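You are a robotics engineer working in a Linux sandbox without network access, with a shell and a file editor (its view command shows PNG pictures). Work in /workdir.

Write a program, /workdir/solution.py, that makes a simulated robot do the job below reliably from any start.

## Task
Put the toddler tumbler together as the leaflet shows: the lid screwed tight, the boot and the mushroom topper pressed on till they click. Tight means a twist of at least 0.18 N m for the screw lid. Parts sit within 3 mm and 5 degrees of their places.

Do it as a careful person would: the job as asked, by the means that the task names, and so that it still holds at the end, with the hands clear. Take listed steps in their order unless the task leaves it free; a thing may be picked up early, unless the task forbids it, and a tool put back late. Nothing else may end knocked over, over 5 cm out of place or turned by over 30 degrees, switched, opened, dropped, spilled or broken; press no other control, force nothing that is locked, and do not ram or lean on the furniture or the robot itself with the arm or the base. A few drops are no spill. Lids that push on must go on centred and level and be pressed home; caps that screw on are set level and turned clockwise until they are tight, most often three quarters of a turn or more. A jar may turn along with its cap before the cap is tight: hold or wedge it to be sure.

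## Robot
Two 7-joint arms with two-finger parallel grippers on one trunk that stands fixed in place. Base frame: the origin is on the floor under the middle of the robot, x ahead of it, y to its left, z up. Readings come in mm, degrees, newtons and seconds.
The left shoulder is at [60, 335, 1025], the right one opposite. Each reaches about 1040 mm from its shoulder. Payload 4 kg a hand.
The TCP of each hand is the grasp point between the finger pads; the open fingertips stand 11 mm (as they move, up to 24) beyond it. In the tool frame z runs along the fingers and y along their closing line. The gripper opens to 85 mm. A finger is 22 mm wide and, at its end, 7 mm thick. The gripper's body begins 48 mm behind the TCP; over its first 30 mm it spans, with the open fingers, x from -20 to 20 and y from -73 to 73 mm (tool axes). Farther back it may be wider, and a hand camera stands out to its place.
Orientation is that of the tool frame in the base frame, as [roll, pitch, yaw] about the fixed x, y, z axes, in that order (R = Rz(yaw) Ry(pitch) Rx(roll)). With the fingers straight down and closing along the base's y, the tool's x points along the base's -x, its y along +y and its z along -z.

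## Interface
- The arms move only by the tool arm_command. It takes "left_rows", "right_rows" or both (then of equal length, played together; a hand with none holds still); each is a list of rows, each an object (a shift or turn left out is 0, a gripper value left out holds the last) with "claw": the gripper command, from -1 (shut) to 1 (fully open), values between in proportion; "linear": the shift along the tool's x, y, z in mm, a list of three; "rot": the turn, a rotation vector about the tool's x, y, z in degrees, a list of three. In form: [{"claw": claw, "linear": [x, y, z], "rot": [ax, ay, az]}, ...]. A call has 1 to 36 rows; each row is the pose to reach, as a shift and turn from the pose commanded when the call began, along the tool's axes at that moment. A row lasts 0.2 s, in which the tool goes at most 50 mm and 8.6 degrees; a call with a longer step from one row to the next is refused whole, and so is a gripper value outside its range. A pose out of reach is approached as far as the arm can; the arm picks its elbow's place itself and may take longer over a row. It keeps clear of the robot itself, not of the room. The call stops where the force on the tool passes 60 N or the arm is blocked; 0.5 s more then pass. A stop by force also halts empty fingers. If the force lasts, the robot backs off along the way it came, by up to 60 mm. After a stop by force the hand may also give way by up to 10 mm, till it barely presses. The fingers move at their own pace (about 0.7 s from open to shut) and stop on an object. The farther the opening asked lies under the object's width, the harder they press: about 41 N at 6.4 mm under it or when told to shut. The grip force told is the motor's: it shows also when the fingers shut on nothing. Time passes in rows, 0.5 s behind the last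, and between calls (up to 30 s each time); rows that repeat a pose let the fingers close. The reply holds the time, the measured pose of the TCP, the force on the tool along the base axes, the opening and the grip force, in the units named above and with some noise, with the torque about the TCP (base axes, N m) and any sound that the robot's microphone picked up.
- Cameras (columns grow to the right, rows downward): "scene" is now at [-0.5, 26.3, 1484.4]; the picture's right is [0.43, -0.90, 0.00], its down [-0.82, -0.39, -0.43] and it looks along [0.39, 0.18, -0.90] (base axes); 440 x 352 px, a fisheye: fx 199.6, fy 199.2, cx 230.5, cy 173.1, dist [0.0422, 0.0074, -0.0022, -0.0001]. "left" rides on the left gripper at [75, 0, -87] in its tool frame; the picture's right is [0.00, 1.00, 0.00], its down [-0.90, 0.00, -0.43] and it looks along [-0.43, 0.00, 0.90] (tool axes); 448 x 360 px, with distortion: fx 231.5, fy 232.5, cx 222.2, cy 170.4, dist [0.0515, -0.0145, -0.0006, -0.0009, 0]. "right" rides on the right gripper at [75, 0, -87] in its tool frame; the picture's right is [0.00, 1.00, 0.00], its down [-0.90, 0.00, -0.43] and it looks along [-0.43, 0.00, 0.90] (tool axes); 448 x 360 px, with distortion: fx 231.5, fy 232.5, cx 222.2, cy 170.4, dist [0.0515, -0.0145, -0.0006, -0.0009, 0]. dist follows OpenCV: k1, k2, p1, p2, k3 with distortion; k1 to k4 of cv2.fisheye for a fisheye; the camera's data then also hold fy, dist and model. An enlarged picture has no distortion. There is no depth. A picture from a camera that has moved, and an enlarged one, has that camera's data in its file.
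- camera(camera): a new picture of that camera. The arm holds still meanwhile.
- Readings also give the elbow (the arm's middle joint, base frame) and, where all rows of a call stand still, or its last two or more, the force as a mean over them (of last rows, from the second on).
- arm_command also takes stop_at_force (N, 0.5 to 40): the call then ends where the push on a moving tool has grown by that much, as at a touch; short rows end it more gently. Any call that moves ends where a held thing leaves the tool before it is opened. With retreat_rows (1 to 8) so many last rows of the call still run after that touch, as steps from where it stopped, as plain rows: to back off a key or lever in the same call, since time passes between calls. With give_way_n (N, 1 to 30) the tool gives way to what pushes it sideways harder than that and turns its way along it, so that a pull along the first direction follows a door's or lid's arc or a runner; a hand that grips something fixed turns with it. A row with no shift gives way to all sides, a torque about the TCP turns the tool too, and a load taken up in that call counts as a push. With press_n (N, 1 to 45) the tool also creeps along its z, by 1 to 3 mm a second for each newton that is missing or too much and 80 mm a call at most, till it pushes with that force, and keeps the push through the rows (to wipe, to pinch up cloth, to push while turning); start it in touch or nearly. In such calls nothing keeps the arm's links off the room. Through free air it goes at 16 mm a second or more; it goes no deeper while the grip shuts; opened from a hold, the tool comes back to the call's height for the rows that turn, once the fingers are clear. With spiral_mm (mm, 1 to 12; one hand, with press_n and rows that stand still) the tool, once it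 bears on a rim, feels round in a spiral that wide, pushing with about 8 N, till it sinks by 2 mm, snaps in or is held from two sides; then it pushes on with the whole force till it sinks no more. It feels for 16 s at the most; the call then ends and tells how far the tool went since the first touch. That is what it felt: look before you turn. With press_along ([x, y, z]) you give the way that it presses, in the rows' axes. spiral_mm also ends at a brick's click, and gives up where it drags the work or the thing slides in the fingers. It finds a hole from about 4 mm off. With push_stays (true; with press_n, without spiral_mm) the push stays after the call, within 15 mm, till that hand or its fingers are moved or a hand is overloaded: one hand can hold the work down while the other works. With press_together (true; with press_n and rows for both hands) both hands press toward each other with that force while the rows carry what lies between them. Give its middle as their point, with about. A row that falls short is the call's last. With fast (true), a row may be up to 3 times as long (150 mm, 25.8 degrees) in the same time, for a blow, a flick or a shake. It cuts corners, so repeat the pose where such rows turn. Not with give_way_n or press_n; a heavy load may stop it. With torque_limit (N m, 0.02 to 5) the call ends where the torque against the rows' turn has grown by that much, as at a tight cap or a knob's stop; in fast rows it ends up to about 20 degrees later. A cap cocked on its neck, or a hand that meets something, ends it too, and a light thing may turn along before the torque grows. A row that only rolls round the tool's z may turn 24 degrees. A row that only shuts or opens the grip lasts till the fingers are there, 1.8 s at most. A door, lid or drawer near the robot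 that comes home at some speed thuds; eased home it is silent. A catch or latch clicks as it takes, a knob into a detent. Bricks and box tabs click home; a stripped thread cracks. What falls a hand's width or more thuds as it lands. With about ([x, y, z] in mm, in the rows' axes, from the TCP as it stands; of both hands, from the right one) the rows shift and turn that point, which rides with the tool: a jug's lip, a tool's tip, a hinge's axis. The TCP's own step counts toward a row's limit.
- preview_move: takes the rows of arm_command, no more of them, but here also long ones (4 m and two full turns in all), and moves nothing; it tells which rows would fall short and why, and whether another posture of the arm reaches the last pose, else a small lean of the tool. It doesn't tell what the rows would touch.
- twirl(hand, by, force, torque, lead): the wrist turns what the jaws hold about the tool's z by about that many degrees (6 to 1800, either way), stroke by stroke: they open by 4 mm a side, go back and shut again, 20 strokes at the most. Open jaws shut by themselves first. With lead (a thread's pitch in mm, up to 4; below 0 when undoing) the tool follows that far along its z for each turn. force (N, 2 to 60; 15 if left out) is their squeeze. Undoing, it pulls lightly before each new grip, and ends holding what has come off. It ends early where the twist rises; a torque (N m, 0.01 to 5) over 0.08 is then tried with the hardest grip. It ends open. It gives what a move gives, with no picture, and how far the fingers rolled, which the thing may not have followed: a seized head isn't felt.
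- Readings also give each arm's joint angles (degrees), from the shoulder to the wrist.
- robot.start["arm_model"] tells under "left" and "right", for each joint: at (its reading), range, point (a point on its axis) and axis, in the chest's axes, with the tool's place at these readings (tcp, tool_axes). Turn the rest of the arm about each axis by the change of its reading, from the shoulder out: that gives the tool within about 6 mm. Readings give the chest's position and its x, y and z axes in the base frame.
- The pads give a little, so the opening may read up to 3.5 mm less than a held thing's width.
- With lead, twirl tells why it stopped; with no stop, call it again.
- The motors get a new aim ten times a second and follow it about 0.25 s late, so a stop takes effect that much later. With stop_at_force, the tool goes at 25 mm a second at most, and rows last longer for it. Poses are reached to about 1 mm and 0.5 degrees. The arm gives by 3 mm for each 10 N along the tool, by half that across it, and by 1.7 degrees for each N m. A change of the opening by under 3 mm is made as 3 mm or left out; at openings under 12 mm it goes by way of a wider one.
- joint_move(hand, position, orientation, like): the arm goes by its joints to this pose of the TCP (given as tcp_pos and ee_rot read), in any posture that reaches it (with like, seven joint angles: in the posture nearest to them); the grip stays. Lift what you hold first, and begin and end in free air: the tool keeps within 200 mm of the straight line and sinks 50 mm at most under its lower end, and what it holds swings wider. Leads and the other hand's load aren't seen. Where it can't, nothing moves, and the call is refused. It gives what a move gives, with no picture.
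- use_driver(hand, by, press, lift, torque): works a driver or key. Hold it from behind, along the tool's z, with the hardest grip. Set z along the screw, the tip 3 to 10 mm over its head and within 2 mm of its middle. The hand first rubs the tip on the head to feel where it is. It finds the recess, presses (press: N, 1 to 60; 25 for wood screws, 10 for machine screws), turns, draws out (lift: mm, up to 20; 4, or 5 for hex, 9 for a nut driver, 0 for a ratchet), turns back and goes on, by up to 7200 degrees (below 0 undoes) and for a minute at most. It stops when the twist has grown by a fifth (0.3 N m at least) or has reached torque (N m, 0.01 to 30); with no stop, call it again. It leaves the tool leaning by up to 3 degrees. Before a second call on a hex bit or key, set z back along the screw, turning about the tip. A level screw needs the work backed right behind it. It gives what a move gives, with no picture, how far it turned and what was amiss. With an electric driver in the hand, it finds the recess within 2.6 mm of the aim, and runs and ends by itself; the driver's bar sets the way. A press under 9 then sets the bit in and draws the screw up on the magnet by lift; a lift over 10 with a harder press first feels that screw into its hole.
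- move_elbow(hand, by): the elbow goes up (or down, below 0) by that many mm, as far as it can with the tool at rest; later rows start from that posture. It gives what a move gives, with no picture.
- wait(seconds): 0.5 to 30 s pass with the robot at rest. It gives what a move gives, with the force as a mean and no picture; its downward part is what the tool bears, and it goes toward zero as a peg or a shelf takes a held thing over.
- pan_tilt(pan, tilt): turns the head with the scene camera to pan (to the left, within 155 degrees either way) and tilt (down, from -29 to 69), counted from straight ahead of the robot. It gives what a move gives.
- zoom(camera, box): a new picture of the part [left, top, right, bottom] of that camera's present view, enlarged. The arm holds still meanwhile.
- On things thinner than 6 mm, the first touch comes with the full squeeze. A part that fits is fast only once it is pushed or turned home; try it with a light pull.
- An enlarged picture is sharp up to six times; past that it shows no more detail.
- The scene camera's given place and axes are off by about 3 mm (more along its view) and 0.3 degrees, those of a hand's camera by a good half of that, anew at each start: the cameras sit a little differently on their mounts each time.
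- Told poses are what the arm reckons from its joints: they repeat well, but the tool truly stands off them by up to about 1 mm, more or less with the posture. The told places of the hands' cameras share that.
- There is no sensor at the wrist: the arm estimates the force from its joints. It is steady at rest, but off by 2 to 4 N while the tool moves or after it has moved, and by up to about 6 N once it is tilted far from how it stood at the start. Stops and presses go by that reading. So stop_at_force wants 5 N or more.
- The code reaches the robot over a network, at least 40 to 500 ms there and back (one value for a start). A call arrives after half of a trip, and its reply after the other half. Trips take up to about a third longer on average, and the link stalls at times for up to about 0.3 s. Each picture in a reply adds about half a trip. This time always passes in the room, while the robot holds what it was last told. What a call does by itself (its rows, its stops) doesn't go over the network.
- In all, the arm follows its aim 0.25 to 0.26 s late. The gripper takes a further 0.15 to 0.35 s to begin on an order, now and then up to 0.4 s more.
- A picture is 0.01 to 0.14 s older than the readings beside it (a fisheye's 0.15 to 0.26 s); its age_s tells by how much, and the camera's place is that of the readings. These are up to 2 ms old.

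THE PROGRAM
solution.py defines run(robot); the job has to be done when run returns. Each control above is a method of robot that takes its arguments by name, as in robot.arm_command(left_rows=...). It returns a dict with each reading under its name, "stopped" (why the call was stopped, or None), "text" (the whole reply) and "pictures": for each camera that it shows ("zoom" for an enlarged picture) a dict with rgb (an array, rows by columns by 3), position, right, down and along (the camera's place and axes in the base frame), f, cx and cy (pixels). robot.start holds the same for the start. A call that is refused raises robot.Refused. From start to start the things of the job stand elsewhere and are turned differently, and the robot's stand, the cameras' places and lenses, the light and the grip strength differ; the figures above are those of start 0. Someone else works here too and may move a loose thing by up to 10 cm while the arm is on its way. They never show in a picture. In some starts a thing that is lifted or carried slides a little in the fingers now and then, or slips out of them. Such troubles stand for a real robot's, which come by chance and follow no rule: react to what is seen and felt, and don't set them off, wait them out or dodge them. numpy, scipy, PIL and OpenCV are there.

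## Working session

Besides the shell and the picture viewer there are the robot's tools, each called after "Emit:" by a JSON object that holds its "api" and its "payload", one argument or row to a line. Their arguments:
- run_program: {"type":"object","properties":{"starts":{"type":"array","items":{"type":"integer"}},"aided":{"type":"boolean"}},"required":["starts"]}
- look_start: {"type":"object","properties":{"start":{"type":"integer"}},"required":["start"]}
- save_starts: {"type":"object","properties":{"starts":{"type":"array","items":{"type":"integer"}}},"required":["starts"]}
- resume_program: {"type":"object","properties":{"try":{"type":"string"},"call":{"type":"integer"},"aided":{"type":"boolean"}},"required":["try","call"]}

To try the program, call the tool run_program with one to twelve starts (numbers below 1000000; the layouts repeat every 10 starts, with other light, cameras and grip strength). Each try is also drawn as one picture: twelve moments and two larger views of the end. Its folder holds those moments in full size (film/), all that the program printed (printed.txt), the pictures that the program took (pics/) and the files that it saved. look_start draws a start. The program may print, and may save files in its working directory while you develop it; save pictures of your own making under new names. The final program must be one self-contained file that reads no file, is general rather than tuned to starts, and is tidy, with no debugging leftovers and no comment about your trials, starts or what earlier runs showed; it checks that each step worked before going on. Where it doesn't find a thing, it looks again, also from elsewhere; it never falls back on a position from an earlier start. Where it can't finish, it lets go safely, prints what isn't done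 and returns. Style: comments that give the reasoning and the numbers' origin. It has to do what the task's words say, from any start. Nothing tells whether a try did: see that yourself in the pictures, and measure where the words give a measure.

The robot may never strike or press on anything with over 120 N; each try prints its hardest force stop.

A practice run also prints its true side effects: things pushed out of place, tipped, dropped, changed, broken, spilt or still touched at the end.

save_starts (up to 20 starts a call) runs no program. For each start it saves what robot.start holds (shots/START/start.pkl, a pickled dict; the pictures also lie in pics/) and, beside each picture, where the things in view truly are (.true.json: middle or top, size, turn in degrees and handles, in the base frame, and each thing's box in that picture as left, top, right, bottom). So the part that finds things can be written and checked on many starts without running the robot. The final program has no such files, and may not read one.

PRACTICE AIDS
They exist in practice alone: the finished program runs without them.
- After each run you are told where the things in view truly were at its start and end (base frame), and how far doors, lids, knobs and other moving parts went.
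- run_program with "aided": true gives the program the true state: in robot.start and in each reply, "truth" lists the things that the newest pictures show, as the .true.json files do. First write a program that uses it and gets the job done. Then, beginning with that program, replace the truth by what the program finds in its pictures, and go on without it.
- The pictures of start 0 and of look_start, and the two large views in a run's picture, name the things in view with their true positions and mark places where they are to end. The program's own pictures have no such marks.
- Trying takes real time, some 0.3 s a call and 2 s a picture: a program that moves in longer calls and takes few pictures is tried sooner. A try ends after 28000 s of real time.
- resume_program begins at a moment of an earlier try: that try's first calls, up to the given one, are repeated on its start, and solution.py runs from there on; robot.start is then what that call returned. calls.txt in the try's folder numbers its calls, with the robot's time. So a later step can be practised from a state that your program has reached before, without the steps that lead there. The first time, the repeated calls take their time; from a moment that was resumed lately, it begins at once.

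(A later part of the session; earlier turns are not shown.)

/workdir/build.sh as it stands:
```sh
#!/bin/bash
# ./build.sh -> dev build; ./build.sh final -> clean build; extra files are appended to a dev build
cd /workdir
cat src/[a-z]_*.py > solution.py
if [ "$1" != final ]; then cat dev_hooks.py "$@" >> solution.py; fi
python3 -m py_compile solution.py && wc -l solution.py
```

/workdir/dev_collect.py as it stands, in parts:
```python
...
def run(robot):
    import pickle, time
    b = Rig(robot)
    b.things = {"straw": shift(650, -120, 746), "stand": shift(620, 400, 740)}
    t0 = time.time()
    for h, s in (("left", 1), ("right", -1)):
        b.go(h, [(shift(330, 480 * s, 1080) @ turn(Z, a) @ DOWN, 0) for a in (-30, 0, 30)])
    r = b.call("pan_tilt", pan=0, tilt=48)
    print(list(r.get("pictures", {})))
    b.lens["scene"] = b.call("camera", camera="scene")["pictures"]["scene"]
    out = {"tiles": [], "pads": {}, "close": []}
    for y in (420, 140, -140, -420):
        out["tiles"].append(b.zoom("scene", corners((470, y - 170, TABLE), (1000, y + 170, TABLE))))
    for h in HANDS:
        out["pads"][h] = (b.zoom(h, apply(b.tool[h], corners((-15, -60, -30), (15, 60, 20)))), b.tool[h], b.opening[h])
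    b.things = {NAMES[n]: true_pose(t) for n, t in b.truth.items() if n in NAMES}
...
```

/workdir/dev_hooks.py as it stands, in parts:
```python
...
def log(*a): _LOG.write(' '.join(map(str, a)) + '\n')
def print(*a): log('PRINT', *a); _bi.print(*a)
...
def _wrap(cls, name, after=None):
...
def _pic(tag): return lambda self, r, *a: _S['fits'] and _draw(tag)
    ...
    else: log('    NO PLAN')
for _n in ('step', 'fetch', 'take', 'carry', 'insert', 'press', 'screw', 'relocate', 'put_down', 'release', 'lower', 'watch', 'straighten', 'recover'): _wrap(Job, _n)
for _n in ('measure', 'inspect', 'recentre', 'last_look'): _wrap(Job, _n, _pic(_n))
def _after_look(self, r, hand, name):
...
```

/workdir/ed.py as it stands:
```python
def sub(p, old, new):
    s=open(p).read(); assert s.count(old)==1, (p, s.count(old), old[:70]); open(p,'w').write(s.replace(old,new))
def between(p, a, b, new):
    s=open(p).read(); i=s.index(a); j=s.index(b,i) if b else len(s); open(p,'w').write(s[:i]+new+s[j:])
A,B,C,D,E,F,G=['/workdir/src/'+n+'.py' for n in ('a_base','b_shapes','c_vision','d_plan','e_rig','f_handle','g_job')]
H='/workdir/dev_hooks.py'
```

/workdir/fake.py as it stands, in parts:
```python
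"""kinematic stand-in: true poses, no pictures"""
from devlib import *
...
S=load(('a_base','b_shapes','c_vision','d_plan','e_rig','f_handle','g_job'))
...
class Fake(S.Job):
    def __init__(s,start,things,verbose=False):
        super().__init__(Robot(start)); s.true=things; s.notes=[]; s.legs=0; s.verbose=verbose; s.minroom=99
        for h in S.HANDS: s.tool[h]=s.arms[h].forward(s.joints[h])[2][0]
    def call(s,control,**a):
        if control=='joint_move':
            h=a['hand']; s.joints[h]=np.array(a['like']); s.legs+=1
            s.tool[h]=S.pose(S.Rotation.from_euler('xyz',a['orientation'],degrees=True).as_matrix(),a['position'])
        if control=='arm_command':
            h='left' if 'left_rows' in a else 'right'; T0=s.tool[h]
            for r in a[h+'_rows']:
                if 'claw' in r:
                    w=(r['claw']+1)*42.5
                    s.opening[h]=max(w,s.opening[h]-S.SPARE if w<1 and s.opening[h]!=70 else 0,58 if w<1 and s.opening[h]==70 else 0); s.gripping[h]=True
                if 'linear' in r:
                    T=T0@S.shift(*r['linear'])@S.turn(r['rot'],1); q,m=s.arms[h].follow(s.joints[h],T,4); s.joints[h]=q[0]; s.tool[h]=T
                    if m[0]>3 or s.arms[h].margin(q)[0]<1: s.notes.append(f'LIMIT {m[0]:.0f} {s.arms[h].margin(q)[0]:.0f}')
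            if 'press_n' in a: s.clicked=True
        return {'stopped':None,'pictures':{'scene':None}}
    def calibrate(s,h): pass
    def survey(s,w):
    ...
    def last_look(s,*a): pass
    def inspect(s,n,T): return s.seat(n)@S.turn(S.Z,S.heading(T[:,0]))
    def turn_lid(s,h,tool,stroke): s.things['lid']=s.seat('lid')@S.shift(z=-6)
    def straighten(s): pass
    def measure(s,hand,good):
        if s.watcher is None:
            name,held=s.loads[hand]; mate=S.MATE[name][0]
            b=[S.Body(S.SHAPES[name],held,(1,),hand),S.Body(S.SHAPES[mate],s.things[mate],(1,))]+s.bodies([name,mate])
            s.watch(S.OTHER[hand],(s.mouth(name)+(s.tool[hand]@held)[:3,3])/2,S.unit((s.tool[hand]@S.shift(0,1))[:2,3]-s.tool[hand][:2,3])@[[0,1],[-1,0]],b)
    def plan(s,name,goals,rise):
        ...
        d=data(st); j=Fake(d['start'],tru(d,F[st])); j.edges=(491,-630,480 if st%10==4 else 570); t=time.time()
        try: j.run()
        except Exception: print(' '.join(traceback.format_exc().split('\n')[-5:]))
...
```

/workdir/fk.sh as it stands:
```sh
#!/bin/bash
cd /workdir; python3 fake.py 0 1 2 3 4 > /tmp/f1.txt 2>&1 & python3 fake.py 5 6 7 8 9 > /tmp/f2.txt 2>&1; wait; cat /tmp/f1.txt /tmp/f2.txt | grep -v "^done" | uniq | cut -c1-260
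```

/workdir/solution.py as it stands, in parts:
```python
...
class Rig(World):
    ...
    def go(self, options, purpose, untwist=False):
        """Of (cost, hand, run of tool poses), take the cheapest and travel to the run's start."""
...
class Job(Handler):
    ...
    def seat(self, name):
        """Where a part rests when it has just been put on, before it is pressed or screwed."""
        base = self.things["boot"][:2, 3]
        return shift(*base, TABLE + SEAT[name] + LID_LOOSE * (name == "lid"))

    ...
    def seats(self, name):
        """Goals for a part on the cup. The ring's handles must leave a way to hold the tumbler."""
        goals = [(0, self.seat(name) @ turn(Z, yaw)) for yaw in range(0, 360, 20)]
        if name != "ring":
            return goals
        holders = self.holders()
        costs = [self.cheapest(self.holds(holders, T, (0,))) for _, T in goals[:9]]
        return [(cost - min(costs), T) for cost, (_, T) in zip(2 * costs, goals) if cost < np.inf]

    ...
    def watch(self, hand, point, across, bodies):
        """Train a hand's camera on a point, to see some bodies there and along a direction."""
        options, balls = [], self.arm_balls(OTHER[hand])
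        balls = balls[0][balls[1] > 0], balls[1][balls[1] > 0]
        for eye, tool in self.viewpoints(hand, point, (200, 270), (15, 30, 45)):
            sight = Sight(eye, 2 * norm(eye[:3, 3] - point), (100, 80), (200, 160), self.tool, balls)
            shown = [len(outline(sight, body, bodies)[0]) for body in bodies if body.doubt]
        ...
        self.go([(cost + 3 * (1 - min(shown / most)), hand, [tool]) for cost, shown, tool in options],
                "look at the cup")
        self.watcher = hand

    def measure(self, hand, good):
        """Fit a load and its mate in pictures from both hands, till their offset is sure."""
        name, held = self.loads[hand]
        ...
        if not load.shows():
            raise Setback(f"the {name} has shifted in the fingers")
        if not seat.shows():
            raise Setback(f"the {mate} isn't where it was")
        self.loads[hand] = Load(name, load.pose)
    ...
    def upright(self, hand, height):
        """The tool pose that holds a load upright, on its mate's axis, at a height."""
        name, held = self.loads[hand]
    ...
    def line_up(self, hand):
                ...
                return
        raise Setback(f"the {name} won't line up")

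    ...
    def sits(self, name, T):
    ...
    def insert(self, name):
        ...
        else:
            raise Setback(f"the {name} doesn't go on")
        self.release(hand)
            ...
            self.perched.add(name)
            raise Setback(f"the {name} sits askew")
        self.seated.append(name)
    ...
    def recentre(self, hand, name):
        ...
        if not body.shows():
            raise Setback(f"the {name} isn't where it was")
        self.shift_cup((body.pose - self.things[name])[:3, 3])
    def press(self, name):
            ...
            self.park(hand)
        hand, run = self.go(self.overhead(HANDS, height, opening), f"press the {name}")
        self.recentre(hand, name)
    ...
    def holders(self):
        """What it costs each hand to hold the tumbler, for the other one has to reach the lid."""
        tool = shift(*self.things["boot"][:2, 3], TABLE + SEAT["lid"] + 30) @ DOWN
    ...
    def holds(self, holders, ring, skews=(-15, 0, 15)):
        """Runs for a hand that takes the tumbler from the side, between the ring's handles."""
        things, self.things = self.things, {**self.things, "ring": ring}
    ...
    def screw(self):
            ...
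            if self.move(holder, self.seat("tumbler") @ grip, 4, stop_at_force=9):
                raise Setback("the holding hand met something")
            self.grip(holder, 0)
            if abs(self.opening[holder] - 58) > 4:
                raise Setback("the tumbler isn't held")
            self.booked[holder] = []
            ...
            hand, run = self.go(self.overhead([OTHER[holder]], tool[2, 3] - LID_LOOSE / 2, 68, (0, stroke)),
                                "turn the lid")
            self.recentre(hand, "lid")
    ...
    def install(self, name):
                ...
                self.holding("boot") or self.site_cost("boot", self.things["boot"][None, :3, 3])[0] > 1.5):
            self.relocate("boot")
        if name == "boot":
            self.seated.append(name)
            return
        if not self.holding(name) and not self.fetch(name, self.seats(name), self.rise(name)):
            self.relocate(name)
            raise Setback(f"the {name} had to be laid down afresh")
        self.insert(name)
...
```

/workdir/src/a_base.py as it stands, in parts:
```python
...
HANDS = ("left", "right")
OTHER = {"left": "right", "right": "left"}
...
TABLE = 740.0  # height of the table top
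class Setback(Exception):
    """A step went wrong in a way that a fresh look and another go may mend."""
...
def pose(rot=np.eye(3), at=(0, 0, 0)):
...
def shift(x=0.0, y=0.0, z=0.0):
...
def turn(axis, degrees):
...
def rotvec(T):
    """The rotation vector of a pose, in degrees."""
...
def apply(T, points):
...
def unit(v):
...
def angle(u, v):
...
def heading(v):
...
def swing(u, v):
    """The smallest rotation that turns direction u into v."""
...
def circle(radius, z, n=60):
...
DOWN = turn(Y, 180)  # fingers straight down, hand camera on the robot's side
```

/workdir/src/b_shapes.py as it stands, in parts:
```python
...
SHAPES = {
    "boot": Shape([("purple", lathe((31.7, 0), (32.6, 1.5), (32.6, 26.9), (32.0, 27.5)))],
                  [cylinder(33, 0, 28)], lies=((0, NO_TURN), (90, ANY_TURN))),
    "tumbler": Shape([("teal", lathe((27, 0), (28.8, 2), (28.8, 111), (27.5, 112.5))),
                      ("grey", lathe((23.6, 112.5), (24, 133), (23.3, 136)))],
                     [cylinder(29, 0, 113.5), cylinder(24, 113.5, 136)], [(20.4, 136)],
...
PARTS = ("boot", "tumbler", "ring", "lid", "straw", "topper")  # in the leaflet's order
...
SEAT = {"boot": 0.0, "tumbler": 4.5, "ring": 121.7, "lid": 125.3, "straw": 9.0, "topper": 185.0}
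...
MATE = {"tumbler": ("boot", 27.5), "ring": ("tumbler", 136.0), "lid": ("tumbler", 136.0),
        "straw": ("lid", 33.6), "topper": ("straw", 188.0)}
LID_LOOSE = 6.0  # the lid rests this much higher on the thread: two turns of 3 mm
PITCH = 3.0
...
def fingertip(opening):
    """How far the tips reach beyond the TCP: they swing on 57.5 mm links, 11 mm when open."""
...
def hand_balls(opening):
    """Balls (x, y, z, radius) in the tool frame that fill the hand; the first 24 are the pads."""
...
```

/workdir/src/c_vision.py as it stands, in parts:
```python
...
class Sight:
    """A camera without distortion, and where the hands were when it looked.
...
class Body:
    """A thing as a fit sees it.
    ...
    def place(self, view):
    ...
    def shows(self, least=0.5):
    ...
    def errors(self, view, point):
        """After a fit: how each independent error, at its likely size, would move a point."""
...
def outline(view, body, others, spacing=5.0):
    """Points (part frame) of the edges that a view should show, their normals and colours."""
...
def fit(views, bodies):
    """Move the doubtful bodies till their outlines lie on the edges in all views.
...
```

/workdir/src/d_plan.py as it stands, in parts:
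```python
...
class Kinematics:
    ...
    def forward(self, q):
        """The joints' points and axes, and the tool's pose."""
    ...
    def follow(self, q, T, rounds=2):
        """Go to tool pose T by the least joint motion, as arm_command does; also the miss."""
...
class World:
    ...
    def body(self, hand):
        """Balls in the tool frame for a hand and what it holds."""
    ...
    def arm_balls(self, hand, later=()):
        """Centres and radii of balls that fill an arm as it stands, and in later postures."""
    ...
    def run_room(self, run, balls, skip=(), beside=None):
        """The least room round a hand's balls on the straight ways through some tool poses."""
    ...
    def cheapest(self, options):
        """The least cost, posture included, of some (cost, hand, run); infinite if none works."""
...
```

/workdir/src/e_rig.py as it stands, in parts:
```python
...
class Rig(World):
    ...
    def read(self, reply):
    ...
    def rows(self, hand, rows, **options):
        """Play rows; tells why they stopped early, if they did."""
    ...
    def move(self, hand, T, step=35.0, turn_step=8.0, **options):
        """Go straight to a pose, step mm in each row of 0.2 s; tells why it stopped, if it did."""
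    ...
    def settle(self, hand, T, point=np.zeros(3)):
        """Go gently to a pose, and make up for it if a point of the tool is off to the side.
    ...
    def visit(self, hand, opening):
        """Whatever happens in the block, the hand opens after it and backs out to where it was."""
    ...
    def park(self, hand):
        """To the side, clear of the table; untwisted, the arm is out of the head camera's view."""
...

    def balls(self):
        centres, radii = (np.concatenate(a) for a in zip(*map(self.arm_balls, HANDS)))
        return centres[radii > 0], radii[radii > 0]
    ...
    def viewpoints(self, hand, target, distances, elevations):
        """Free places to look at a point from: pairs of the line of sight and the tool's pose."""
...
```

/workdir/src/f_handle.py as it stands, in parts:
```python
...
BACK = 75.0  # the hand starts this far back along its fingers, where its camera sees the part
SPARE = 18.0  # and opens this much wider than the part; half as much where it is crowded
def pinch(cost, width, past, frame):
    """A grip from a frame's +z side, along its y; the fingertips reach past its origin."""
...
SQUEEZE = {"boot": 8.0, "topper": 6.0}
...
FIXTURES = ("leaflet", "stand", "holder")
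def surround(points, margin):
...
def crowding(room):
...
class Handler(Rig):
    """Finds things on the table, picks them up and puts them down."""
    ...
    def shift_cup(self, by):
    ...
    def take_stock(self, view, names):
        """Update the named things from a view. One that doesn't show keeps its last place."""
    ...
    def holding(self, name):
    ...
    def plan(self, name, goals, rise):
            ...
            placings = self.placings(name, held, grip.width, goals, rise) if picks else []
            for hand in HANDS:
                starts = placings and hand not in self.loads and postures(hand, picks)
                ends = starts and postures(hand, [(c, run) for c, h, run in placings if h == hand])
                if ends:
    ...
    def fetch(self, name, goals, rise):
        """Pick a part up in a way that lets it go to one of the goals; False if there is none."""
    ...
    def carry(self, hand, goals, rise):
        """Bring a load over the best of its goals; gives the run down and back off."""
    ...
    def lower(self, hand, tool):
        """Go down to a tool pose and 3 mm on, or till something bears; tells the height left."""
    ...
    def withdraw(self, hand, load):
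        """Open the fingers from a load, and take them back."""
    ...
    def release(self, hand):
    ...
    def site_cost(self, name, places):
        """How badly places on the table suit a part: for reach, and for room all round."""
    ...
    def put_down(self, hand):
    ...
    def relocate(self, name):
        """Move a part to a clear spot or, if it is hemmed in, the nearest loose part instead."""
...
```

```bash
cd /workdir && cp src/g_job.py /tmp/g_job_old.py && cat > src/g_job.py <<'EOF'


# ------------------------------------------------------------------ setting parts on the cup

GAP = 12.0  # a part is lined up this far over the mouth of its mate
APPROACH = 30.0  # and arrives this much higher still
IN_HAND = (2.5, 0.7, 2.5, 1.5, 4, 1.5)  # a load shifts along the pads and turns between them
MAX_FUMBLES = 3  # after so many goes with one grip, a part is put down and taken anew


def upper_part(name, T, margin):
    """A region round the top 90 mm of a part, which is all that shows of it on the cup."""
    points = apply(T, SHAPES[name].skin)
    return surround(points[points[:, 2] > points[:, 2].max() - 90], margin)


class Fitter(Handler):
    """Lines a held part up with its mate by sight, sets it on and sees that it sits."""

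    def __init__(self, robot):
        super().__init__(robot)
        self.watcher = None  # the hand whose camera is trained on the cup

    def seat(self, name):
        """Where a part rests when it has just been put on, before it is pressed or screwed."""
        base = self.things["boot"][:2, 3]
        return shift(*base, TABLE + SEAT[name] + LID_LOOSE * (name == "lid"))

    def mouth(self, name):
        mate, height = MATE[name]
        return apply(self.things[mate], height * Z)

    def rise(self, name):
        return self.mouth(name)[2] + GAP + APPROACH - self.seat(name)[2, 3]

    def watch(self, hands, point, bodies, across=np.zeros(2)):
        """Train a hand's camera on a point, to see some bodies there and along a direction."""
        options = []
        for hand in hands:
            centres, radii = self.arm_balls(OTHER[hand])
            balls = centres[radii > 0], radii[radii > 0]
            for eye, tool in self.viewpoints(hand, point, (200, 270), (15, 30, 45)):
                away = norm(eye[:3, 3] - point)
                sight = Sight(eye, 2 * away, (100, 80), (200, 160), self.tool, balls)
                shown = [len(outline(sight, body, bodies)[0]) for body in bodies if body.doubt]
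                cost = 3 * (unit(eye[:2, 2]) @ across) ** 2 + away / 200 - eye[2, 2]
                options.append((cost, shown, hand, [tool]))
        most = np.max([option[1] for option in options], axis=0) + 1 if options else 1
        self.watcher, _ = self.go([(cost + 3 * (1 - min(shown / most)), hand, run)
                                   for cost, shown, hand, run in options], "look at the cup")

    def measure(self, hand, good):
        """Fit a load and its mate in pictures from both hands, till their offset is sure."""
        name, held, _ = self.loads[hand]
        mate, mouth, other = MATE[name][0], self.mouth(name), OTHER[hand]
        T = self.tool[hand] @ held
        points = np.vstack([apply(T, SHAPES[name].skin), apply(self.things[mate], SHAPES[mate].skin)])
        region = surround(points[(points[:, 2] > mouth[2] - 45) & (points[:, 2] < T[2, 3] + 55)], 10)
        views = [self.view(hand, region, doubt=0.5)]
        if self.watcher == other:
            views.append(self.view(other, region, doubt=1.5))
        while True:
            lean = 1.0 * (mate == "straw")
            load = Body(SHAPES[name], held, IN_HAND, hand)
            seat = Body(SHAPES[mate], self.things[mate], (3, 3, 0.5, lean, lean, 0))
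            bodies = [load, seat] + self.bodies([name, mate])
            fit(views, bodies)
            offset = load.errors(views[0], mouth) - seat.errors(views[0], mouth)
            directions, doubts, _ = np.linalg.svd(offset[:2])
            if len(views) == 3 or len(views) > 1 and doubts[0] < good:
                break
            self.watch([other], (mouth + T[:3, 3]) / 2, bodies, directions[:, 0])
            views.append(self.view(other, region, doubt=1.5))
        if not load.shows():
            self.find_load(hand)
            raise Setback(f"the {name} has shifted in the fingers")
        if not seat.shows():
            for camera in HANDS:
                self.take_stock(self.view(camera, apply(self.things["boot"], circle(150, 0))), ["boot"])
            raise Setback(f"the {mate} isn't where it was")
        self.loads[hand] = self.loads[hand]._replace(pose=load.pose)
        if norm(rotvec(inv(held) @ load.pose)) > 10:  # the way down was planned for another grip
            raise Setback(f"the {name} has turned in the fingers")
        seat.pose[2, 3] = self.things[mate][2, 3]  # the table sets that
        if mate != "straw":
            self.shift_cup((seat.pose - self.things[mate])[:3, 3])
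        self.things[mate] = seat.pose

    def find_load(self, hand):
        """Look for a load that has moved in the fingers by more than a single fit can follow."""
        load = self.loads[hand]
        region = surround(apply(self.tool[hand] @ load.pose, SHAPES[load.name].skin), 25)
        moves = ([turn(Y, a) for a in range(-40, 41, 8)] + [turn(X, a) for a in (-16, -8, 8, 16)]
                 + [shift(x, 0, z) for x, z in product((-10, 0, 10), repeat=2) if x or z])
        T = self.find([self.view(camera, region, doubt=0.7) for camera in HANDS], load.name,
                      [move @ load.pose for move in moves], IN_HAND, hand)
        if T is None:
            self.fumbles = MAX_FUMBLES
        else:
            self.loads[hand] = load._replace(pose=T)

    def upright(self, hand, height):
        """The tool pose that holds a load upright, on its mate's axis, at a height."""
        name, held, _ = self.loads[hand]
        now = self.tool[hand] @ held
        return shift(*self.mouth(name)[:2], height) @ swing(now[:3, 2], Z) @ pose(now[:3, :3]) @ inv(held)

    def line_up(self, hand):
        """Measure and move by turns, till the move is no more than the joints' own scatter."""
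        name = self.loads[hand].name
        for round_ in range(5):
            self.measure(hand, 0.5 if round_ else 1.2)
            tool, held = self.upright(hand, self.mouth(name)[2] + GAP), self.loads[hand].pose
            miss = inv(self.tool[hand] @ held) @ tool @ held
            self.settle(hand, tool, held[:3, 3])
            if norm(miss[:2, 3]) < 1 + 0.3 * round_ and abs(miss[2, 3]) < 3 and norm(rotvec(miss)) < 2:
                return
        raise Setback(f"the {name} won't line up")

    def set_on(self, hand):
        name = self.loads[hand].name
        for _ in range(3):
            self.line_up(hand)
            above = self.tool[hand]
            if self.lower(hand, self.upright(hand, self.seat(name)[2, 3])) < 4:
                return
            self.move(hand, above, 8)
        raise Setback(f"the {name} doesn't go on")

    def insert(self, name, goals):
        hand = self.holding(name)
        self.park(OTHER[hand])
        self.watcher, self.fumbles = None, self.fumbles + 1
        self.carry(hand, goals, self.rise(name))
        load = self.loads[hand]
        try:
            self.set_on(hand)
        except Setback:
            if hand in self.loads:  # otherwise it has slipped out, and may have dropped into place
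                raise
        load = self.loads.pop(hand, load)
        T = self.tool[hand] @ load.pose
        self.withdraw(hand, load)
        self.confirm(name, T)

    def confirm(self, name, T):
        """See, from where the hands are, that a part left about at pose T sits in its place."""
        self.seated = [part for part in self.seated if part != name]
        self.things.pop(name, None)
        seat = self.seat(name) @ turn(Z, heading(T[:, 0]))
        views = [self.view(hand, upper_part(name, seat, 20), doubt=0.7) for hand in HANDS]
        askew = [seat @ shift(z=up) @ turn(axis, tilt) for up, tilt in ((6, 10), (16, 6), (16, 20))
                 for axis in (X, Y, -X, -Y)]
        for guesses in ([T], [seat] + askew):
            found = self.find(views, name, guesses, (2, 2, 2, 2, 2, 4 * (name == "ring")))
            if found is not None:
                break
        else:
            raise Setback(f"the {name} isn't on the cup")
        self.things[name], miss = found, inv(seat) @ found
        if norm(miss[:2, 3]) > 5 or miss[2, 3] > 4.5 or angle(found[:3, 2], Z) > 6:
            self.perched.add(name)
            raise Setback(f"the {name} sits askew")
        self.seated.append(name)

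    def inspect(self, name):
        """Go and see whether a part is in its place."""
        T = self.things.get(name, self.seat(name))
        self.watch(HANDS, upper_part(name, T, 0).mean(0),
                   [Body(SHAPES[name], T, IN_HAND)] + self.bodies([name]))
        self.confirm(name, T)
EOF
cat > src/h_job.py <<'EOF'


# ----------------------------------------------------------------------------------- the job

# Where the fingertips press: their opening, and the height of that face on the part. They stand on
# the tumbler's rim (radius 20 to 24), on the lid beside the topper, or shut on the topper's crown.
PRESS_ON = {"tumbler": (37.0, 136.0), "lid": (40.0, 22.8), "topper": (0.0, 27.0)}
TIGHT = 0.36  # twice the twist asked for, as the wrists' estimate is off by 0.1 N m or so
STROKE = 90  # the lid is turned a quarter at a time: that much wrist travel is always to be had
LID_OPEN = 68  # the fingers' opening round the 57 mm lid
GOES = 8  # at each step


class Job(Fitter):
    def __init__(self, robot):
        super().__init__(robot)
        self.done = []

    def overhead(self, hands, height, opening, turns=(0,)):
        """Runs for an upright hand that comes down the cup's axis to a height, and turns there."""
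        crown = upper_part(self.seated[-1], self.things[self.seated[-1]], 0)[:, 2].max()
        above = max(45, crown + 20 + fingertip(opening) - height)
        balls, options = hand_balls(opening), []
        for yaw in range(0, 360, 15):
            tool = shift(*self.things["boot"][:2, 3], height) @ turn(Z, yaw) @ DOWN
            run = [shift(z=above) @ tool] + [tool @ turn(Z, by) for by in turns]
            for hand in hands:
                room = self.run_room(run, balls, self.seated, OTHER[hand])
                if room > 0:
                    options.append((crowding(room), hand, run))
        return options

    def recentre(self, hand, name):
        """Measure the cup's place by one of its parts, with the hand that is about to go there."""
        view = self.view(hand, upper_part(name, self.things[name], 15))
        T = self.find([view], name, [self.things[name]], (3, 3, 0.3, 0, 0, 0))
        if T is None:
            raise Setback(f"the {name} isn't where it was")
        self.shift_cup((T - self.things[name])[:3, 3])

    def press(self, name):
        """Press on a part with the fingertips, straight down and ever harder, till it sounds."""
        opening, top = PRESS_ON[name]
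        height = TABLE + SEAT[name] + top + fingertip(opening)
        hand, run = self.go(self.overhead(HANDS, height, opening), f"press the {name}")
        self.recentre(hand, name)
        tool = pose(run[1][:3, :3], (*apply(self.things[name], top * Z)[:2], height))
        sounds = self.sounds
        with self.visit(hand, opening):
            self.settle(hand, shift(z=8) @ tool)
            if abs(self.lower(hand, tool)) > 6:
                raise Setback(f"the fingertips didn't come down on the {name}")
            touch = self.tool[hand]
            for force in range(13, 46, 4):
                if self.sounds > sounds:
                    return
                # The arm yields sideways as it pushes, which would tip the cup: steer against it.
                drift = (inv(self.tool[hand]) @ touch)[:3, 3] * (0.5, 0.5, 0)
                self.rows(hand, [{"linear": drift.tolist()}] * 5, press_n=force)
            if self.sounds == sounds:  # press_n ends at 45 N, and 2.5 mm more add 8 N
                self.rows(hand, [{"linear": [0, 0, 2.5]}] * 3)

    def click_home(self, places, snaps):
        """Press at some places in turn, till so many snap fits have been heard to hold."""
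        for name in places:
            if self.snaps < snaps:
                self.press(name)
        if self.snaps < snaps:
            raise Setback(f"the {places[0]} didn't click home")

    def holders(self):
        """What it costs each hand to hold the tumbler, for the other one has to reach the lid."""
        tool = shift(*self.things["boot"][:2, 3], TABLE + SEAT["lid"] + 30) @ DOWN
        return {hand: self.cheapest([(0, OTHER[hand], [shift(z=55) @ tool @ turn(Z, yaw)])
                                     for yaw in (-90, 0, 90)]) for hand in HANDS}

    def holds(self, holders, ring, skews=(-15, 0, 15)):
        """Runs for a hand that takes the tumbler from the side, between the ring's handles."""
        things, self.things = self.things, {**self.things, "ring": ring}
        options, balls = [], hand_balls(70)
        for side, skew, (height, dip) in product((90, -90), skews, ((50, 15), (65, 8), (80, 5), (80, 12))):
            frame = shift(*ring[:2, 3], TABLE + height) @ turn(Z, heading(ring[:, 0]) + side + skew)
            tool = pinch(0, 58, 12, frame @ turn(Y, 90 - dip)).frame
            run = [tool @ shift(z=-BACK), tool]
            room = self.run_room(run, balls, ("tumbler", "boot", "lid"))
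            # Its camera has to stay under the hand that turns the lid.
            crown = apply(tool, (80, 0, -94))[2] - TABLE
            if room > 3:
                options += [(cost + crowding(room) + max(crown - 140, 0) / 25, hand, run)
                            for hand, cost in holders.items()]
        self.things = things
        return options

    def seats(self, name):
        """Goals for a part on the cup. The ring's handles must leave a way to hold the tumbler."""
        goals = [(0, self.seat(name) @ turn(Z, yaw)) for yaw in range(0, 360, 20)]
        if name != "ring":
            return goals
        holders = self.holders()
        costs = [min(self.cheapest(self.holds(holders, T, (0,))), 50) for _, T in goals[:9]]
        return [(cost - min(costs), T) for cost, (_, T) in zip(2 * costs, goals)]

    def lid_grip(self):
        """The tool's place for turning the lid: the tips stay 5 mm over its foot and the ring."""
        return self.things["lid"][:3, 3] + (5 + fingertip(57)) * Z

    @contextmanager
    def hands_on_lid(self):
        """One hand holds the tumbler; gives the other, over the lid, and its turn for a stroke."""
        for hand in HANDS:
            self.park(hand)
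        holder, run = self.go(self.holds(self.holders(), self.things["ring"]), "hold the tumbler")
        grip = inv(self.seat("tumbler")) @ run[1]
        self.recentre(holder, "tumbler")
        with self.visit(holder, 70):
            if self.move(holder, self.seat("tumbler") @ grip, 4, stop_at_force=9):
                raise Setback("the holding hand met something")
            self.grip(holder, 0)
            if abs(self.opening[holder] - 58) > 4:
                raise Setback("the tumbler isn't held")
            self.booked[holder] = []
            hand, run = self.go(self.overhead([OTHER[holder]], self.lid_grip()[2], LID_OPEN, (0, STROKE)),
                                "turn the lid")
            self.recentre(hand, "lid")
            with self.visit(hand, LID_OPEN):
                self.settle(hand, pose(run[1][:3, :3], self.lid_grip()))
                yield hand, run[1][:3, :3]

    def stroke(self, hand, start, by, opening, limit):
        """Grip the lid, turn it along its thread and let go; gives the twist at the end."""
        self.move(hand, pose(start, self.lid_grip()), 10, 22)
        self.settle(hand, pose(start, self.lid_grip()))
        self.grip(hand, opening)
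        begin, lid = self.tool[hand], self.things["lid"]
        self.move(hand, begin @ shift(z=PITCH * by / 360) @ turn(Z, by), 10, 10, torque_limit=limit)
        height = lid[2, 3] - PITCH * rotvec(inv(begin) @ self.tool[hand])[2] / 360
        lid[2, 3] = TABLE + np.clip(height - TABLE, SEAT["lid"], SEAT["lid"] + LID_LOOSE)
        # Both wrists feel the twist. What goes when the fingers open is free of their bias.
        twist = self.twist[hand] - self.twist[OTHER[hand]]
        self.grip(hand, LID_OPEN)
        return (twist - self.twist[hand] + self.twist[OTHER[hand]]) / 2

    def tighten(self):
        """Turn the lid till two strokes running end tight: twice the thread's two turns at most."""
        with self.hands_on_lid() as (hand, start):
            twist = 0
            for _ in range(16):
                # Asked 5.5 mm under the lid's width, the pads slip at a twist that does no harm.
                # If they slipped too early, they get the full grip.
                opening = 0 if TIGHT / 2 < twist < TIGHT else 51.5
                last, twist = twist, self.stroke(hand, start, 25 if twist > TIGHT else STROKE, opening, 0.5)
                if min(last, twist) > TIGHT:
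                    return True
        return False

    def screw(self):
        """Screw the lid tight. If it jams high or never takes, undo it to set it on afresh."""
        tight = self.tighten()
        self.confirm("lid", self.things["lid"])
        if not tight or self.things["lid"][2, 3] > TABLE + SEAT["lid"] + 3:
            with self.hands_on_lid() as (hand, start):
                for _ in range(10):
                    self.stroke(hand, start @ turn(Z, STROKE)[:3, :3], -STROKE, 0, 2.0)
            self.seated.remove("lid")
            self.perched.add("lid")
            raise Setback("the lid didn't screw down")

    def straighten(self):
        """The straw has play in the lid, and pressing may leave it leaning: ease it upright."""
        opening = 29 + SPARE
        height = TABLE + SEAT["topper"] + 8 + fingertip(29)
        hand, run = self.go(self.overhead(HANDS, height, opening), "look at the topper")
        for _ in range(4):
            lid, topper = (Body(SHAPES[name], self.things[name], (3, 3, 0.3, 0, 0, 0))
                           for name in ("lid", "topper"))
            view = self.view(hand, np.vstack([upper_part(name, self.things[name], 10)
                                              for name in ("lid", "topper")]))
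            fit([view], [lid, topper] + self.bodies(["lid", "topper"]))
            if not (lid.shows() and topper.shows()):
                raise Setback("the topper isn't where it was")
            hole, cap = apply(lid.pose, 30 * Z), apply(topper.pose, 16 * Z)
            if norm((cap - hole)[:2]) < 1.5:
                return
            with self.visit(hand, opening):
                self.settle(hand, pose(run[1][:3, :3], (*cap[:2], height)))
                self.grip(hand, 29 - SQUEEZE["topper"])
                self.move(hand, shift(*hole) @ swing(cap - hole, Z) @ shift(*-hole) @ self.tool[hand], 1, 1)
        raise Setback("the straw stays leaning")

    def site_boot(self):
        """The cup is built where the boot stands, if that leaves both hands reach and room."""
        for _ in range(3):
            boot = self.things["boot"]
            if boot[2, 2] > 0.95 and self.site_cost("boot", boot[None, :3, 3])[0] < 1.5 + self.setbacks:
                return
            self.relocate("boot")
            self.survey(["boot"])
        raise Setback("the boot has no good place")

    def install(self, name):
        for hand, load in list(self.loads.items()):
            if load.name != name or name == "boot" or self.fumbles >= MAX_FUMBLES:
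                self.put_down(hand)
        if name in ("boot", "tumbler") and not self.loads:
            self.site_boot()
        if name == "boot":
            self.seated.append(name)
            return
        goals = self.seats(name)
        if not self.holding(name) and not self.fetch(name, goals, self.rise(name)):
            self.relocate(name)
            raise Setback(f"the {name} had to be laid down afresh")
        self.insert(name, self.seats(name))

    def step(self, name):
        """One step of the leaflet, from wherever an earlier go at it has left things."""
        self.survey(FIXTURES + PARTS if name == "boot" else (name, "boot"))
        if "boot" not in self.things and not self.holding("boot"):
            raise Setback("the boot can't be found")
        if name in self.seated or name not in self.things and not self.holding(name):
            self.inspect(name)
        else:
            self.install(name)
        self.clear_hands()
        if name == "tumbler":
            self.click_home(["tumbler"], 1)
        elif name == "lid":
            self.screw()
        elif name == "topper":
            # If the boot has popped off meanwhile, it is pressed home again by way of the lid.
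            self.click_home(["topper", "lid"], 2)
            self.straighten()

    def prepare(self):
        self.call("pan_tilt", pan=0, tilt=48)  # the whole of the table within reach is in view
        self.lens["scene"] = self.call("camera", camera="scene")["pictures"]["scene"]
        for hand in HANDS:
            self.calibrate(hand)

    def let_go(self):
        """Put down what is held: at a clear spot or, with no way to one, right below the hand."""
        for hand in list(self.loads):
            if self.setbacks < GOES / 2:
                self.put_down(hand)
            else:
                self.lower(hand, shift(z=TABLE - self.tool[hand][2, 3]) @ self.tool[hand])
                self.release(hand)
        self.clear_hands()

    def attempt(self, action, *arguments):
        """Do something, afresh after each setback; False if it never works."""
        for setbacks in range(GOES):
            self.setbacks = setbacks
            try:
                self.clear_hands()
                action(*arguments)
                return True
            except Setback as setback:
                print(f"Setback: {setback}.")
        return False

    def work(self):
        for name in PARTS[len(self.done):]:
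            if not self.attempt(self.step, name):
                break
            self.done.append(name)
        self.attempt(self.let_go)
        left = PARTS[len(self.done):]
        print(f"Not done: {', '.join(left)}." if left else "The tumbler is put together.")


def run(robot):
    job = Job(robot)
    job.attempt(job.prepare)
    job.work()
EOF
git mv 2>/dev/null; mv src/g_job.py src/g_fit.py
python3 - <<'EOF'
import re
s=open('/workdir/ed.py').read()
s=s.replace("A,B,C,D,E,F,G=","A,B,C,D,E,F,G,J=").replace("'g_job')]","'g_fit','h_job')]")
open('/workdir/ed.py','w').write(s)
EOF
python3 - <<'EOF'
import sys; sys.path.insert(0,'/workdir')
from ed import *
sub(E,'''    def balls(self):
''','''    def clear_hands(self):
        for hand in HANDS:
            if hand not in self.loads:
                self.park(hand)

    def balls(self):
''')
sub(J,'''        for hand in HANDS:
            self.park(hand)
        holder, run''','''        self.clear_hands()
        holder, run''')
sub(J,'''            self.relocate("boot")
            self.survey(["boot"])
''','''            self.relocate("boot")
            self.clear_hands()
            self.survey(["boot"])
''')
sub(J,'''        goals = self.seats(name)
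        if not self.holding(name) and not self.fetch(name, goals, self.rise(name)):
''','''        if not self.holding(name) and not self.fetch(name, self.seats(name), self.rise(name)):
''')
# hooks
sub(H,"'watch', 'straighten', 'recover'): _wrap(Job, _n)","'watch', 'tighten', 'inspect', 'site_boot'): _wrap(Job, _n)")
sub(H,"for _n in ('measure', 'inspect', 'recentre', 'last_look'): _wrap(Job, _n, _pic(_n))",
"""for _n in ('measure', 'confirm', 'recentre', 'last_look', 'straighten', 'find_load'): _wrap(Job, _n, _pic(_n))
_stroke = Job.stroke
def stroke(self, *a):
    r = _stroke(self, *a); log('    TWIST', round(r, 2), a[2:]); return r
Job.stroke = stroke
_find = Handler.find
def find(self, views, name, guesses, doubt, carrier=None, least=0.5):
    r = _find(self, views, name, guesses, doubt, carrier, least)
    if len(guesses) > 1 and r is not None: _find(self, views, name, [r], doubt, carrier, least)
    return r
Handler.find = find""")
s=open('/workdir/fake.py').read()
s=s.replace("'g_job'","'g_fit','h_job'").replace("s.clicked=True","s.snaps+=1; s.sounds+=1")
s=s.replace("    def inspect(s,n,T): return s.seat(n)@S.turn(S.Z,S.heading(T[:,0]))\n","    def confirm(s,n,T):\n        s.things[n]=s.seat(n)@S.turn(S.Z,S.heading(T[:,0])) if n not in s.seated else T\n        if n not in s.seated: s.seated.append(n)\n")
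s=s.replace("    def turn_lid(s,h,tool,stroke): s.things['lid']=s.seat('lid')@S.shift(z=-6)\n","    def stroke(s,*a): super().stroke(*a); s.things['lid']=s.seat('lid')@S.shift(z=-6); return 1\n")
s=s.replace("name,held=s.loads[hand]","name,held,_=s.loads[hand]")
s=s.replace("s.watch(S.OTHER[hand],(s.mouth(name)+(s.tool[hand]@held)[:3,3])/2,S.unit((s.tool[hand]@S.shift(0,1))[:2,3]-s.tool[hand][:2,3])@[[0,1],[-1,0]],b)","s.watch([S.OTHER[hand]],(s.mouth(name)+(s.tool[hand]@held)[:3,3])/2,b,S.unit((s.tool[hand]@S.shift(0,1))[:2,3]-s.tool[hand][:2,3])@[[0,1],[-1,0]])")
s=s.replace("try: j.run()","try: j.attempt(j.prepare); j.work()")
s=s.replace("        for h in S.HANDS: s.tool[h]=s.arms[h].forward(s.joints[h])[2][0]\n","        for h in S.HANDS: s.tool[h]=s.arms[h].forward(s.joints[h])[2][0]\n")
open('/workdir/fake.py','w').write(s)
EOF
sed -i 's/grep -v "^done"/grep -v "^The tumbler is"/' fk.sh
./build.sh && ./fk.sh
```

```text
2045 solution.py
  File "/workdir/fake.py", line 23, in call     T=T0@S.shift(*r['linear'])@S.turn(r['rot'],1); q,m=s.arms[h].follow(s.joints[h],T,4); s.joints[h]=q[0]; s.tool[h]=T                                       ~^^^^^^^ KeyError: 'rot' 
0 boot l -20 r24 o18 2s | tumb l 65 r15 o18 0s legs 22 cup [580.  30.] 4
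  File "/workdir/fake.py", line 23, in call     T=T0@S.shift(*r['linear'])@S.turn(r['rot'],1); q,m=s.arms[h].follow(s.joints[h],T,4); s.joints[h]=q[0]; s.tool[h]=T                                       ~^^^^^^^ KeyError: 'rot' 
1 tumb l 65 r53 o18 1s legs 13 cup [569. 174.] 2
  File "/workdir/fake.py", line 23, in call     T=T0@S.shift(*r['linear'])@S.turn(r['rot'],1); q,m=s.arms[h].follow(s.joints[h],T,4); s.joints[h]=q[0]; s.tool[h]=T                                       ~^^^^^^^ KeyError: 'rot' 
2 tumb l 65 r60 o18 1s legs 16 cup [565.  39.] 2
  File "/workdir/fake.py", line 23, in call     T=T0@S.shift(*r['linear'])@S.turn(r['rot'],1); q,m=s.arms[h].follow(s.joints[h],T,4); s.joints[h]=q[0]; s.tool[h]=T                                       ~^^^^^^^ KeyError: 'rot' 
3 tumb l 65 r8 o18 1s legs 15 cup [572.  46.] 2
  File "/workdir/fake.py", line 23, in call     T=T0@S.shift(*r['linear'])@S.turn(r['rot'],1); q,m=s.arms[h].follow(s.joints[h],T,4); s.joints[h]=q[0]; s.tool[h]=T                                       ~^^^^^^^ KeyError: 'rot' 
4 boot r -20 r28 o18 2s | tumb r -65 r60 o18 1s legs 15 cup [595.  -0.] 4
  File "/workdir/fake.py", line 23, in call     T=T0@S.shift(*r['linear'])@S.turn(r['rot'],1); q,m=s.arms[h].follow(s.joints[h],T,4); s.joints[h]=q[0]; s.tool[h]=T                                       ~^^^^^^^ KeyError: 'rot' 
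5 tumb l -65 r16 o18 0s legs 14 cup [593. -51.] 1
  File "/workdir/fake.py", line 23, in call     T=T0@S.shift(*r['linear'])@S.turn(r['rot'],1); q,m=s.arms[h].follow(s.joints[h],T,4); s.joints[h]=q[0]; s.tool[h]=T                                       ~^^^^^^^ KeyError: 'rot' 
6 tumb r 80 r34 o18 0s legs 19 cup [600.  43.] 3
  File "/workdir/fake.py", line 23, in call     T=T0@S.shift(*r['linear'])@S.turn(r['rot'],1); q,m=s.arms[h].follow(s.joints[h],T,4); s.joints[h]=q[0]; s.tool[h]=T                                       ~^^^^^^^ KeyError: 'rot' 
7 tumb r 65 r19 o18 1s legs 16 cup [606.  10.] 2
  File "/workdir/fake.py", line 23, in call     T=T0@S.shift(*r['linear'])@S.turn(r['rot'],1); q,m=s.arms[h].follow(s.joints[h],T,4); s.joints[h]=q[0]; s.tool[h]=T                                       ~^^^^^^^ KeyError: 'rot' 
8 tumb l 80 r17 o18 0s legs 15 cup [623.  10.] 1
Setback: the tumbler had to be laid down afresh.
  File "/workdir/fake.py", line 23, in call     T=T0@S.shift(*r['linear'])@S.turn(r['rot'],1); q,m=s.arms[h].follow(s.joints[h],T,4); s.joints[h]=q[0]; s.tool[h]=T                                       ~^^^^^^^ KeyError: 'rot' 
9 tumbler NOPLAN | tumb r 95 r23 o18 1s | tumb r 80 r55 o18 1s legs 21 cup [624.   2.] 8
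```

```bash
cd /workdir && python3 - <<'EOF'
import sys; sys.path.insert(0,'/workdir')
from ed import *
sub(J,'''        if name == "boot":
            self.seated.append(name)
            return
        if not''','''        if name == "boot":
            self.seated = [name]
            return
        if not''')
sub(J,'''        if name in self.seated or name not in self.things and not self.holding(name):
''','''        if name in self.seated[1:] or name not in self.things and not self.holding(name):
''')
s=open('/workdir/fake.py').read()
s=s.replace("r['rot']","r.get('rot',[0,0,0])")
open('/workdir/fake.py','w').write(s)
EOF
./build.sh && ./fk.sh
```

```text
2045 solution.py
0 boot l -20 r24 o18 2s | tumb l 65 r15 o18 1s | ring l -40 x43 r17 o18 1s | lid l -20 r37 o18 1s | stra r -15 r60 o18 2s | topp l -20 r41 o18 1s legs 73 cup [580.  30.] 15
1 tumb l 65 r53 o18 1s | ring l -40 x43 r17 o18 1s | lid l -20 r24 o18 1s | stra r -30 r60 o18 1s | topp l -20 r17 o18 2s legs 60 cup [569. 174.] 12
2 tumb l 65 r60 o18 1s | ring l 90 x64 r60 o18 1s | lid r -20 r18 o18 1s | stra r -30 r60 o18 3s | topp r -20 r17 o18 1s legs 61 cup [565.  39.] 14
3 tumb l 65 r8 o18 1s | ring l -40 x-44 r60 o18 2s | lid l -20 r40 o18 1s | stra r -15 r60 o18 3s | topp r -20 r19 o18 1s legs 54 cup [572.  46.] 15
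4 boot r -20 r28 o18 3s | tumb r -65 r60 o18 1s | ring l -55 x43 r4 o18 1s | lid r -20 r39 o18 1s | stra r -15 r60 o18 2s | topp l -20 r20 o18 1s legs 66 cup [595.  -0.] 18
5 tumb l -65 r16 o18 0s | ring l -25 x-44 r60 o18 2s | lid l -20 r51 o18 1s | stra r -15 r60 o18 2s | topp l -20 r49 o18 1s legs 55 cup [593. -51.] 11
6 tumb r 80 r34 o18 0s | ring l -40 x-44 r44 o18 2s | lid l -20 r48 o18 1s | stra l -30 r60 o18 2s | topp l -20 r60 o18 1s legs 62 cup [600.  43.] 14
7 tumb r 65 r19 o18 1s | ring l -40 x-44 r60 o18 2s | lid l -20 r55 o18 1s | stra r -30 r60 o18 2s | topp l -20 r60 o18 1s legs 53 cup [606.  10.] 12
8 tumb l 80 r17 o18 0s | ring l -25 x-44 r58 o18 2s | lid l -20 r38 o18 1s | stra r -30 r60 o18 2s | topp l -20 r59 o18 1s legs 57 cup [623.  10.] 12
Setback: the tumbler had to be laid down afresh.
9 tumbler NOPLAN | tumb r 95 r23 o18 1s | tumb r 80 r55 o18 1s | ring l -40 x-44 r60 o18 3s | lid r -20 r53 o18 2s | stra r -30 r60 o18 2s | topp l -20 r60 o18 1s legs 68 cup [624.   2.] 21
```

Emit:
{"api": "run_program", "payload": {
  "starts": [9,4,6,0],
  "aided": true
}}

```text
start 9: the program ran to its end; ended at 1820 s after 1072 calls; force stops 0; side effects: tc lid is still touched; picture: runs/024_start9/film.png
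truly, at the start (base frame, mm): silicone boot middle [624.0, 2.0, 754.0], turned 113.0 degrees; handle ring middle [609.0, 245.0, 757.0], turned 128.0 degrees; drinking straw middle [724.0, -126.0, 840.0], turned -117.0 degrees; toddler tumbler middle [764.0, 0.0, 769.0], turned -42.0 degrees; screw lid middle [580.0, -160.0, 757.0], turned -13.0 degrees; mushroom topper middle [632.0, 125.0, 753.0], turned 124.0 degrees; straw holder middle [724.0, -125.0, 763.0], turned -117.0 degrees
truly, at the end (base frame, mm): silicone boot middle [612.0, 3.0, 813.0], turned 30.0 degrees; handle ring middle [614.0, 3.0, 885.0], turned 116.0 degrees; drinking straw middle [724.0, -126.0, 840.0], turned -117.0 degrees; toddler tumbler middle [613.0, 2.0, 871.0], turned -178.0 degrees; screw lid middle [614.0, 2.0, 940.0], turned -50.0 degrees; mushroom topper middle [632.0, 125.0, 753.0], turned 124.0 degrees; straw holder middle [724.0, -125.0, 763.0], turned -117.0 degrees
Setback: the tumbler had to be laid down afresh.
Setback: the tumbler slipped out of the fingers.
Setback: the lid didn't screw down.
Setback: the lid didn't screw down.
Setback: the lid didn't screw down.
Setback: the lid didn't screw down.
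Setback: the lid sits askew.
CRASH  bodies[0].errors(views[0], at) - bodies[1].errors(views[0], at)
                                                                                             ~~~~~~~~~~~~~~~~^^^^^^^^^^^^^^
  File "solution.py", line 390, in errors
    lever = apply(inv(frame), point) - self.pivot
            ~~~~~~~~~~~~~~~~~~~~~~~~~^~~~~~~~~~~~
TypeError: unsupported operand type(s) for -: 'float' and 'NoneType'

start 4: the program ran to its end; ended at 209 s after 121 calls; force stops 0; side effects: none; picture: runs/024_start4/film.png
truly, at the start (base frame, mm): silicone boot middle [643.0, 6.0, 754.0], turned 7.0 degrees; handle ring middle [597.0, 313.0, 757.0], turned 111.0 degrees; drinking straw middle [715.0, -118.0, 840.0], turned -60.0 degrees; toddler tumbler middle [612.0, 161.0, 769.0], turned -64.0 degrees; screw lid middle [617.0, -146.0, 757.0], turned -109.0 degrees; mushroom topper middle [754.0, 27.0, 753.0], turned 85.0 degrees; wooden stand middle [586.0, 308.0, 784.0], turned -117.0 degrees; straw holder middle [715.0, -118.0, 763.0], turned -60.0 degrees
truly, at the end (base frame, mm): silicone boot middle [597.0, 1.0, 754.0], turned 17.0 degrees; handle ring middle [795.0, -183.0, 757.0], turned 158.0 degrees; drinking straw middle [714.0, -122.0, 840.0], turned -59.0 degrees; toddler tumbler middle [597.0, 1.0, 812.0], turned -122.0 degrees; screw lid middle [617.0, -146.0, 757.0], turned -109.0 degrees; mushroom topper middle [754.0, 27.0, 753.0], turned 85.0 degrees; wooden stand middle [582.0, 307.0, 784.0], turned -116.0 degrees
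Setback: joint_move was refused: it found no way there; nothing moved.
Setback: joint_move was refused: it found no way there; nothing moved.
Setback: joint_move was refused: it found no way there; nothing moved.
Setback: no way to bring the ring to its place.
Setback: joint_move was refused: it found no way there; nothing moved.
Setback: no way to bring the ring to its place.
Setback: no way to bring the ring to its place.
Setback: no way to bring the ring to its place.
Setback: no way to bring the ring to its place.
Setback: no way to bring the ring to its place.
Setback: no way to bring the ring to its place.
Setback: no way to bring the ring to its place.
Not done: ring, lid, straw, topper.

start 6: the program ran to its end; ended at 94 s after 51 calls; force stops 0; side effects: tc cup is still touched; picture: runs/024_start6/film.png
truly, at the start (base frame, mm): silicone boot middle [600.0, 43.0, 754.0], turned 97.0 degrees; handle ring middle [647.0, 340.0, 757.0], turned -169.0 degrees; drinking straw middle [626.0, -154.0, 840.0], turned -89.0 degrees; toddler tumbler middle [688.0, -57.0, 769.0], turned 4.0 degrees; screw lid middle [838.0, 174.0, 757.0], turned 3.0 degrees; mushroom topper middle [680.0, 222.0, 753.0], turned -131.0 degrees; straw holder middle [626.0, -154.0, 763.0], turned -89.0 degrees; wooden stand middle [597.0, 434.0, 784.0], turned -113.0 degrees
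truly, at the end (base frame, mm): silicone boot middle [601.0, 43.0, 754.0], turned 97.0 degrees; handle ring middle [647.0, 340.0, 757.0], turned -169.0 degrees; toddler tumbler middle [600.0, 42.0, 842.0], turned -139.0 degrees; screw lid middle [838.0, 174.0, 757.0], turned 3.0 degrees; mushroom topper middle [680.0, 222.0, 753.0], turned -131.0 degrees; straw holder middle [626.0, -154.0, 763.0], turned -89.0 degrees; wooden stand middle [597.0, 434.0, 784.0], turned -113.0 degrees; leaflet middle [1012.0, 212.0, 873.0], turned -86.0 degrees
CRASH  bodies[0].errors(views[0], at) - bodies[1].errors(views[0], at)
                                                                                             ~~~~~~~~~~~~~~~~^^^^^^^^^^^^^^
  File "solution.py", line 390, in errors
    lever = apply(inv(frame), point) - self.pivot
            ~~~~~~~~~~~~~~~~~~~~~~~~~^~~~~~~~~~~~
TypeError: unsupported operand type(s) for -: 'float' and 'NoneType'

start 0: the program ran to its end; ended at 1647 s after 987 calls; force stops 0; side effects: tc lid is still touched; picture: runs/024_start0/film.png
truly, at the start (base frame, mm): silicone boot middle [676.0, 23.0, 754.0], turned 41.0 degrees; handle ring middle [707.0, 514.0, 757.0], turned -19.0 degrees; drinking straw middle [634.0, -86.0, 840.0], turned -112.0 degrees; toddler tumbler middle [669.0, 337.0, 769.0], turned 132.0 degrees; screw lid middle [658.0, 125.0, 757.0], turned -112.0 degrees; mushroom topper middle [763.0, 92.0, 753.0], turned -12.0 degrees; straw holder middle [634.0, -86.0, 763.0], turned -112.0 degrees; wooden stand middle [636.0, 433.0, 784.0], turned -61.0 degrees
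truly, at the end (base frame, mm): silicone boot middle [591.0, 43.0, 806.0], turned 8.0 degrees; handle ring middle [592.0, 44.0, 878.0], turned -49.0 degrees; drinking straw middle [634.0, -86.0, 840.0], turned -112.0 degrees; toddler tumbler middle [592.0, 44.0, 864.0], turned 66.0 degrees; screw lid middle [593.0, 44.0, 937.0], turned 93.0 degrees; mushroom topper middle [763.0, 92.0, 753.0], turned -12.0 degrees; straw holder middle [634.0, -86.0, 763.0], turned -112.0 degrees; leaflet middle [975.0, 186.0, 873.0], turned -81.0 degrees; wooden stand middle [636.0, 433.0, 784.0], turned -61.0 degrees
Setback: the boot was moved at the last moment.
Setback: the lid didn't screw down.
Setback: the lid didn't screw down.
Setback: the lid didn't screw down.
Setback: the lid didn't screw down.
CRASH  bodies[0].errors(views[0], at) - bodies[1].errors(views[0], at)
                                                                                             ~~~~~~~~~~~~~~~~^^^^^^^^^^^^^^
  File "solution.py", line 390, in errors
    lever = apply(inv(frame), point) - self.pivot
            ~~~~~~~~~~~~~~~~~~~~~~~~~^~~~~~~~~~~~
TypeError: unsupported operand type(s) for -: 'float' and 'NoneType'
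```

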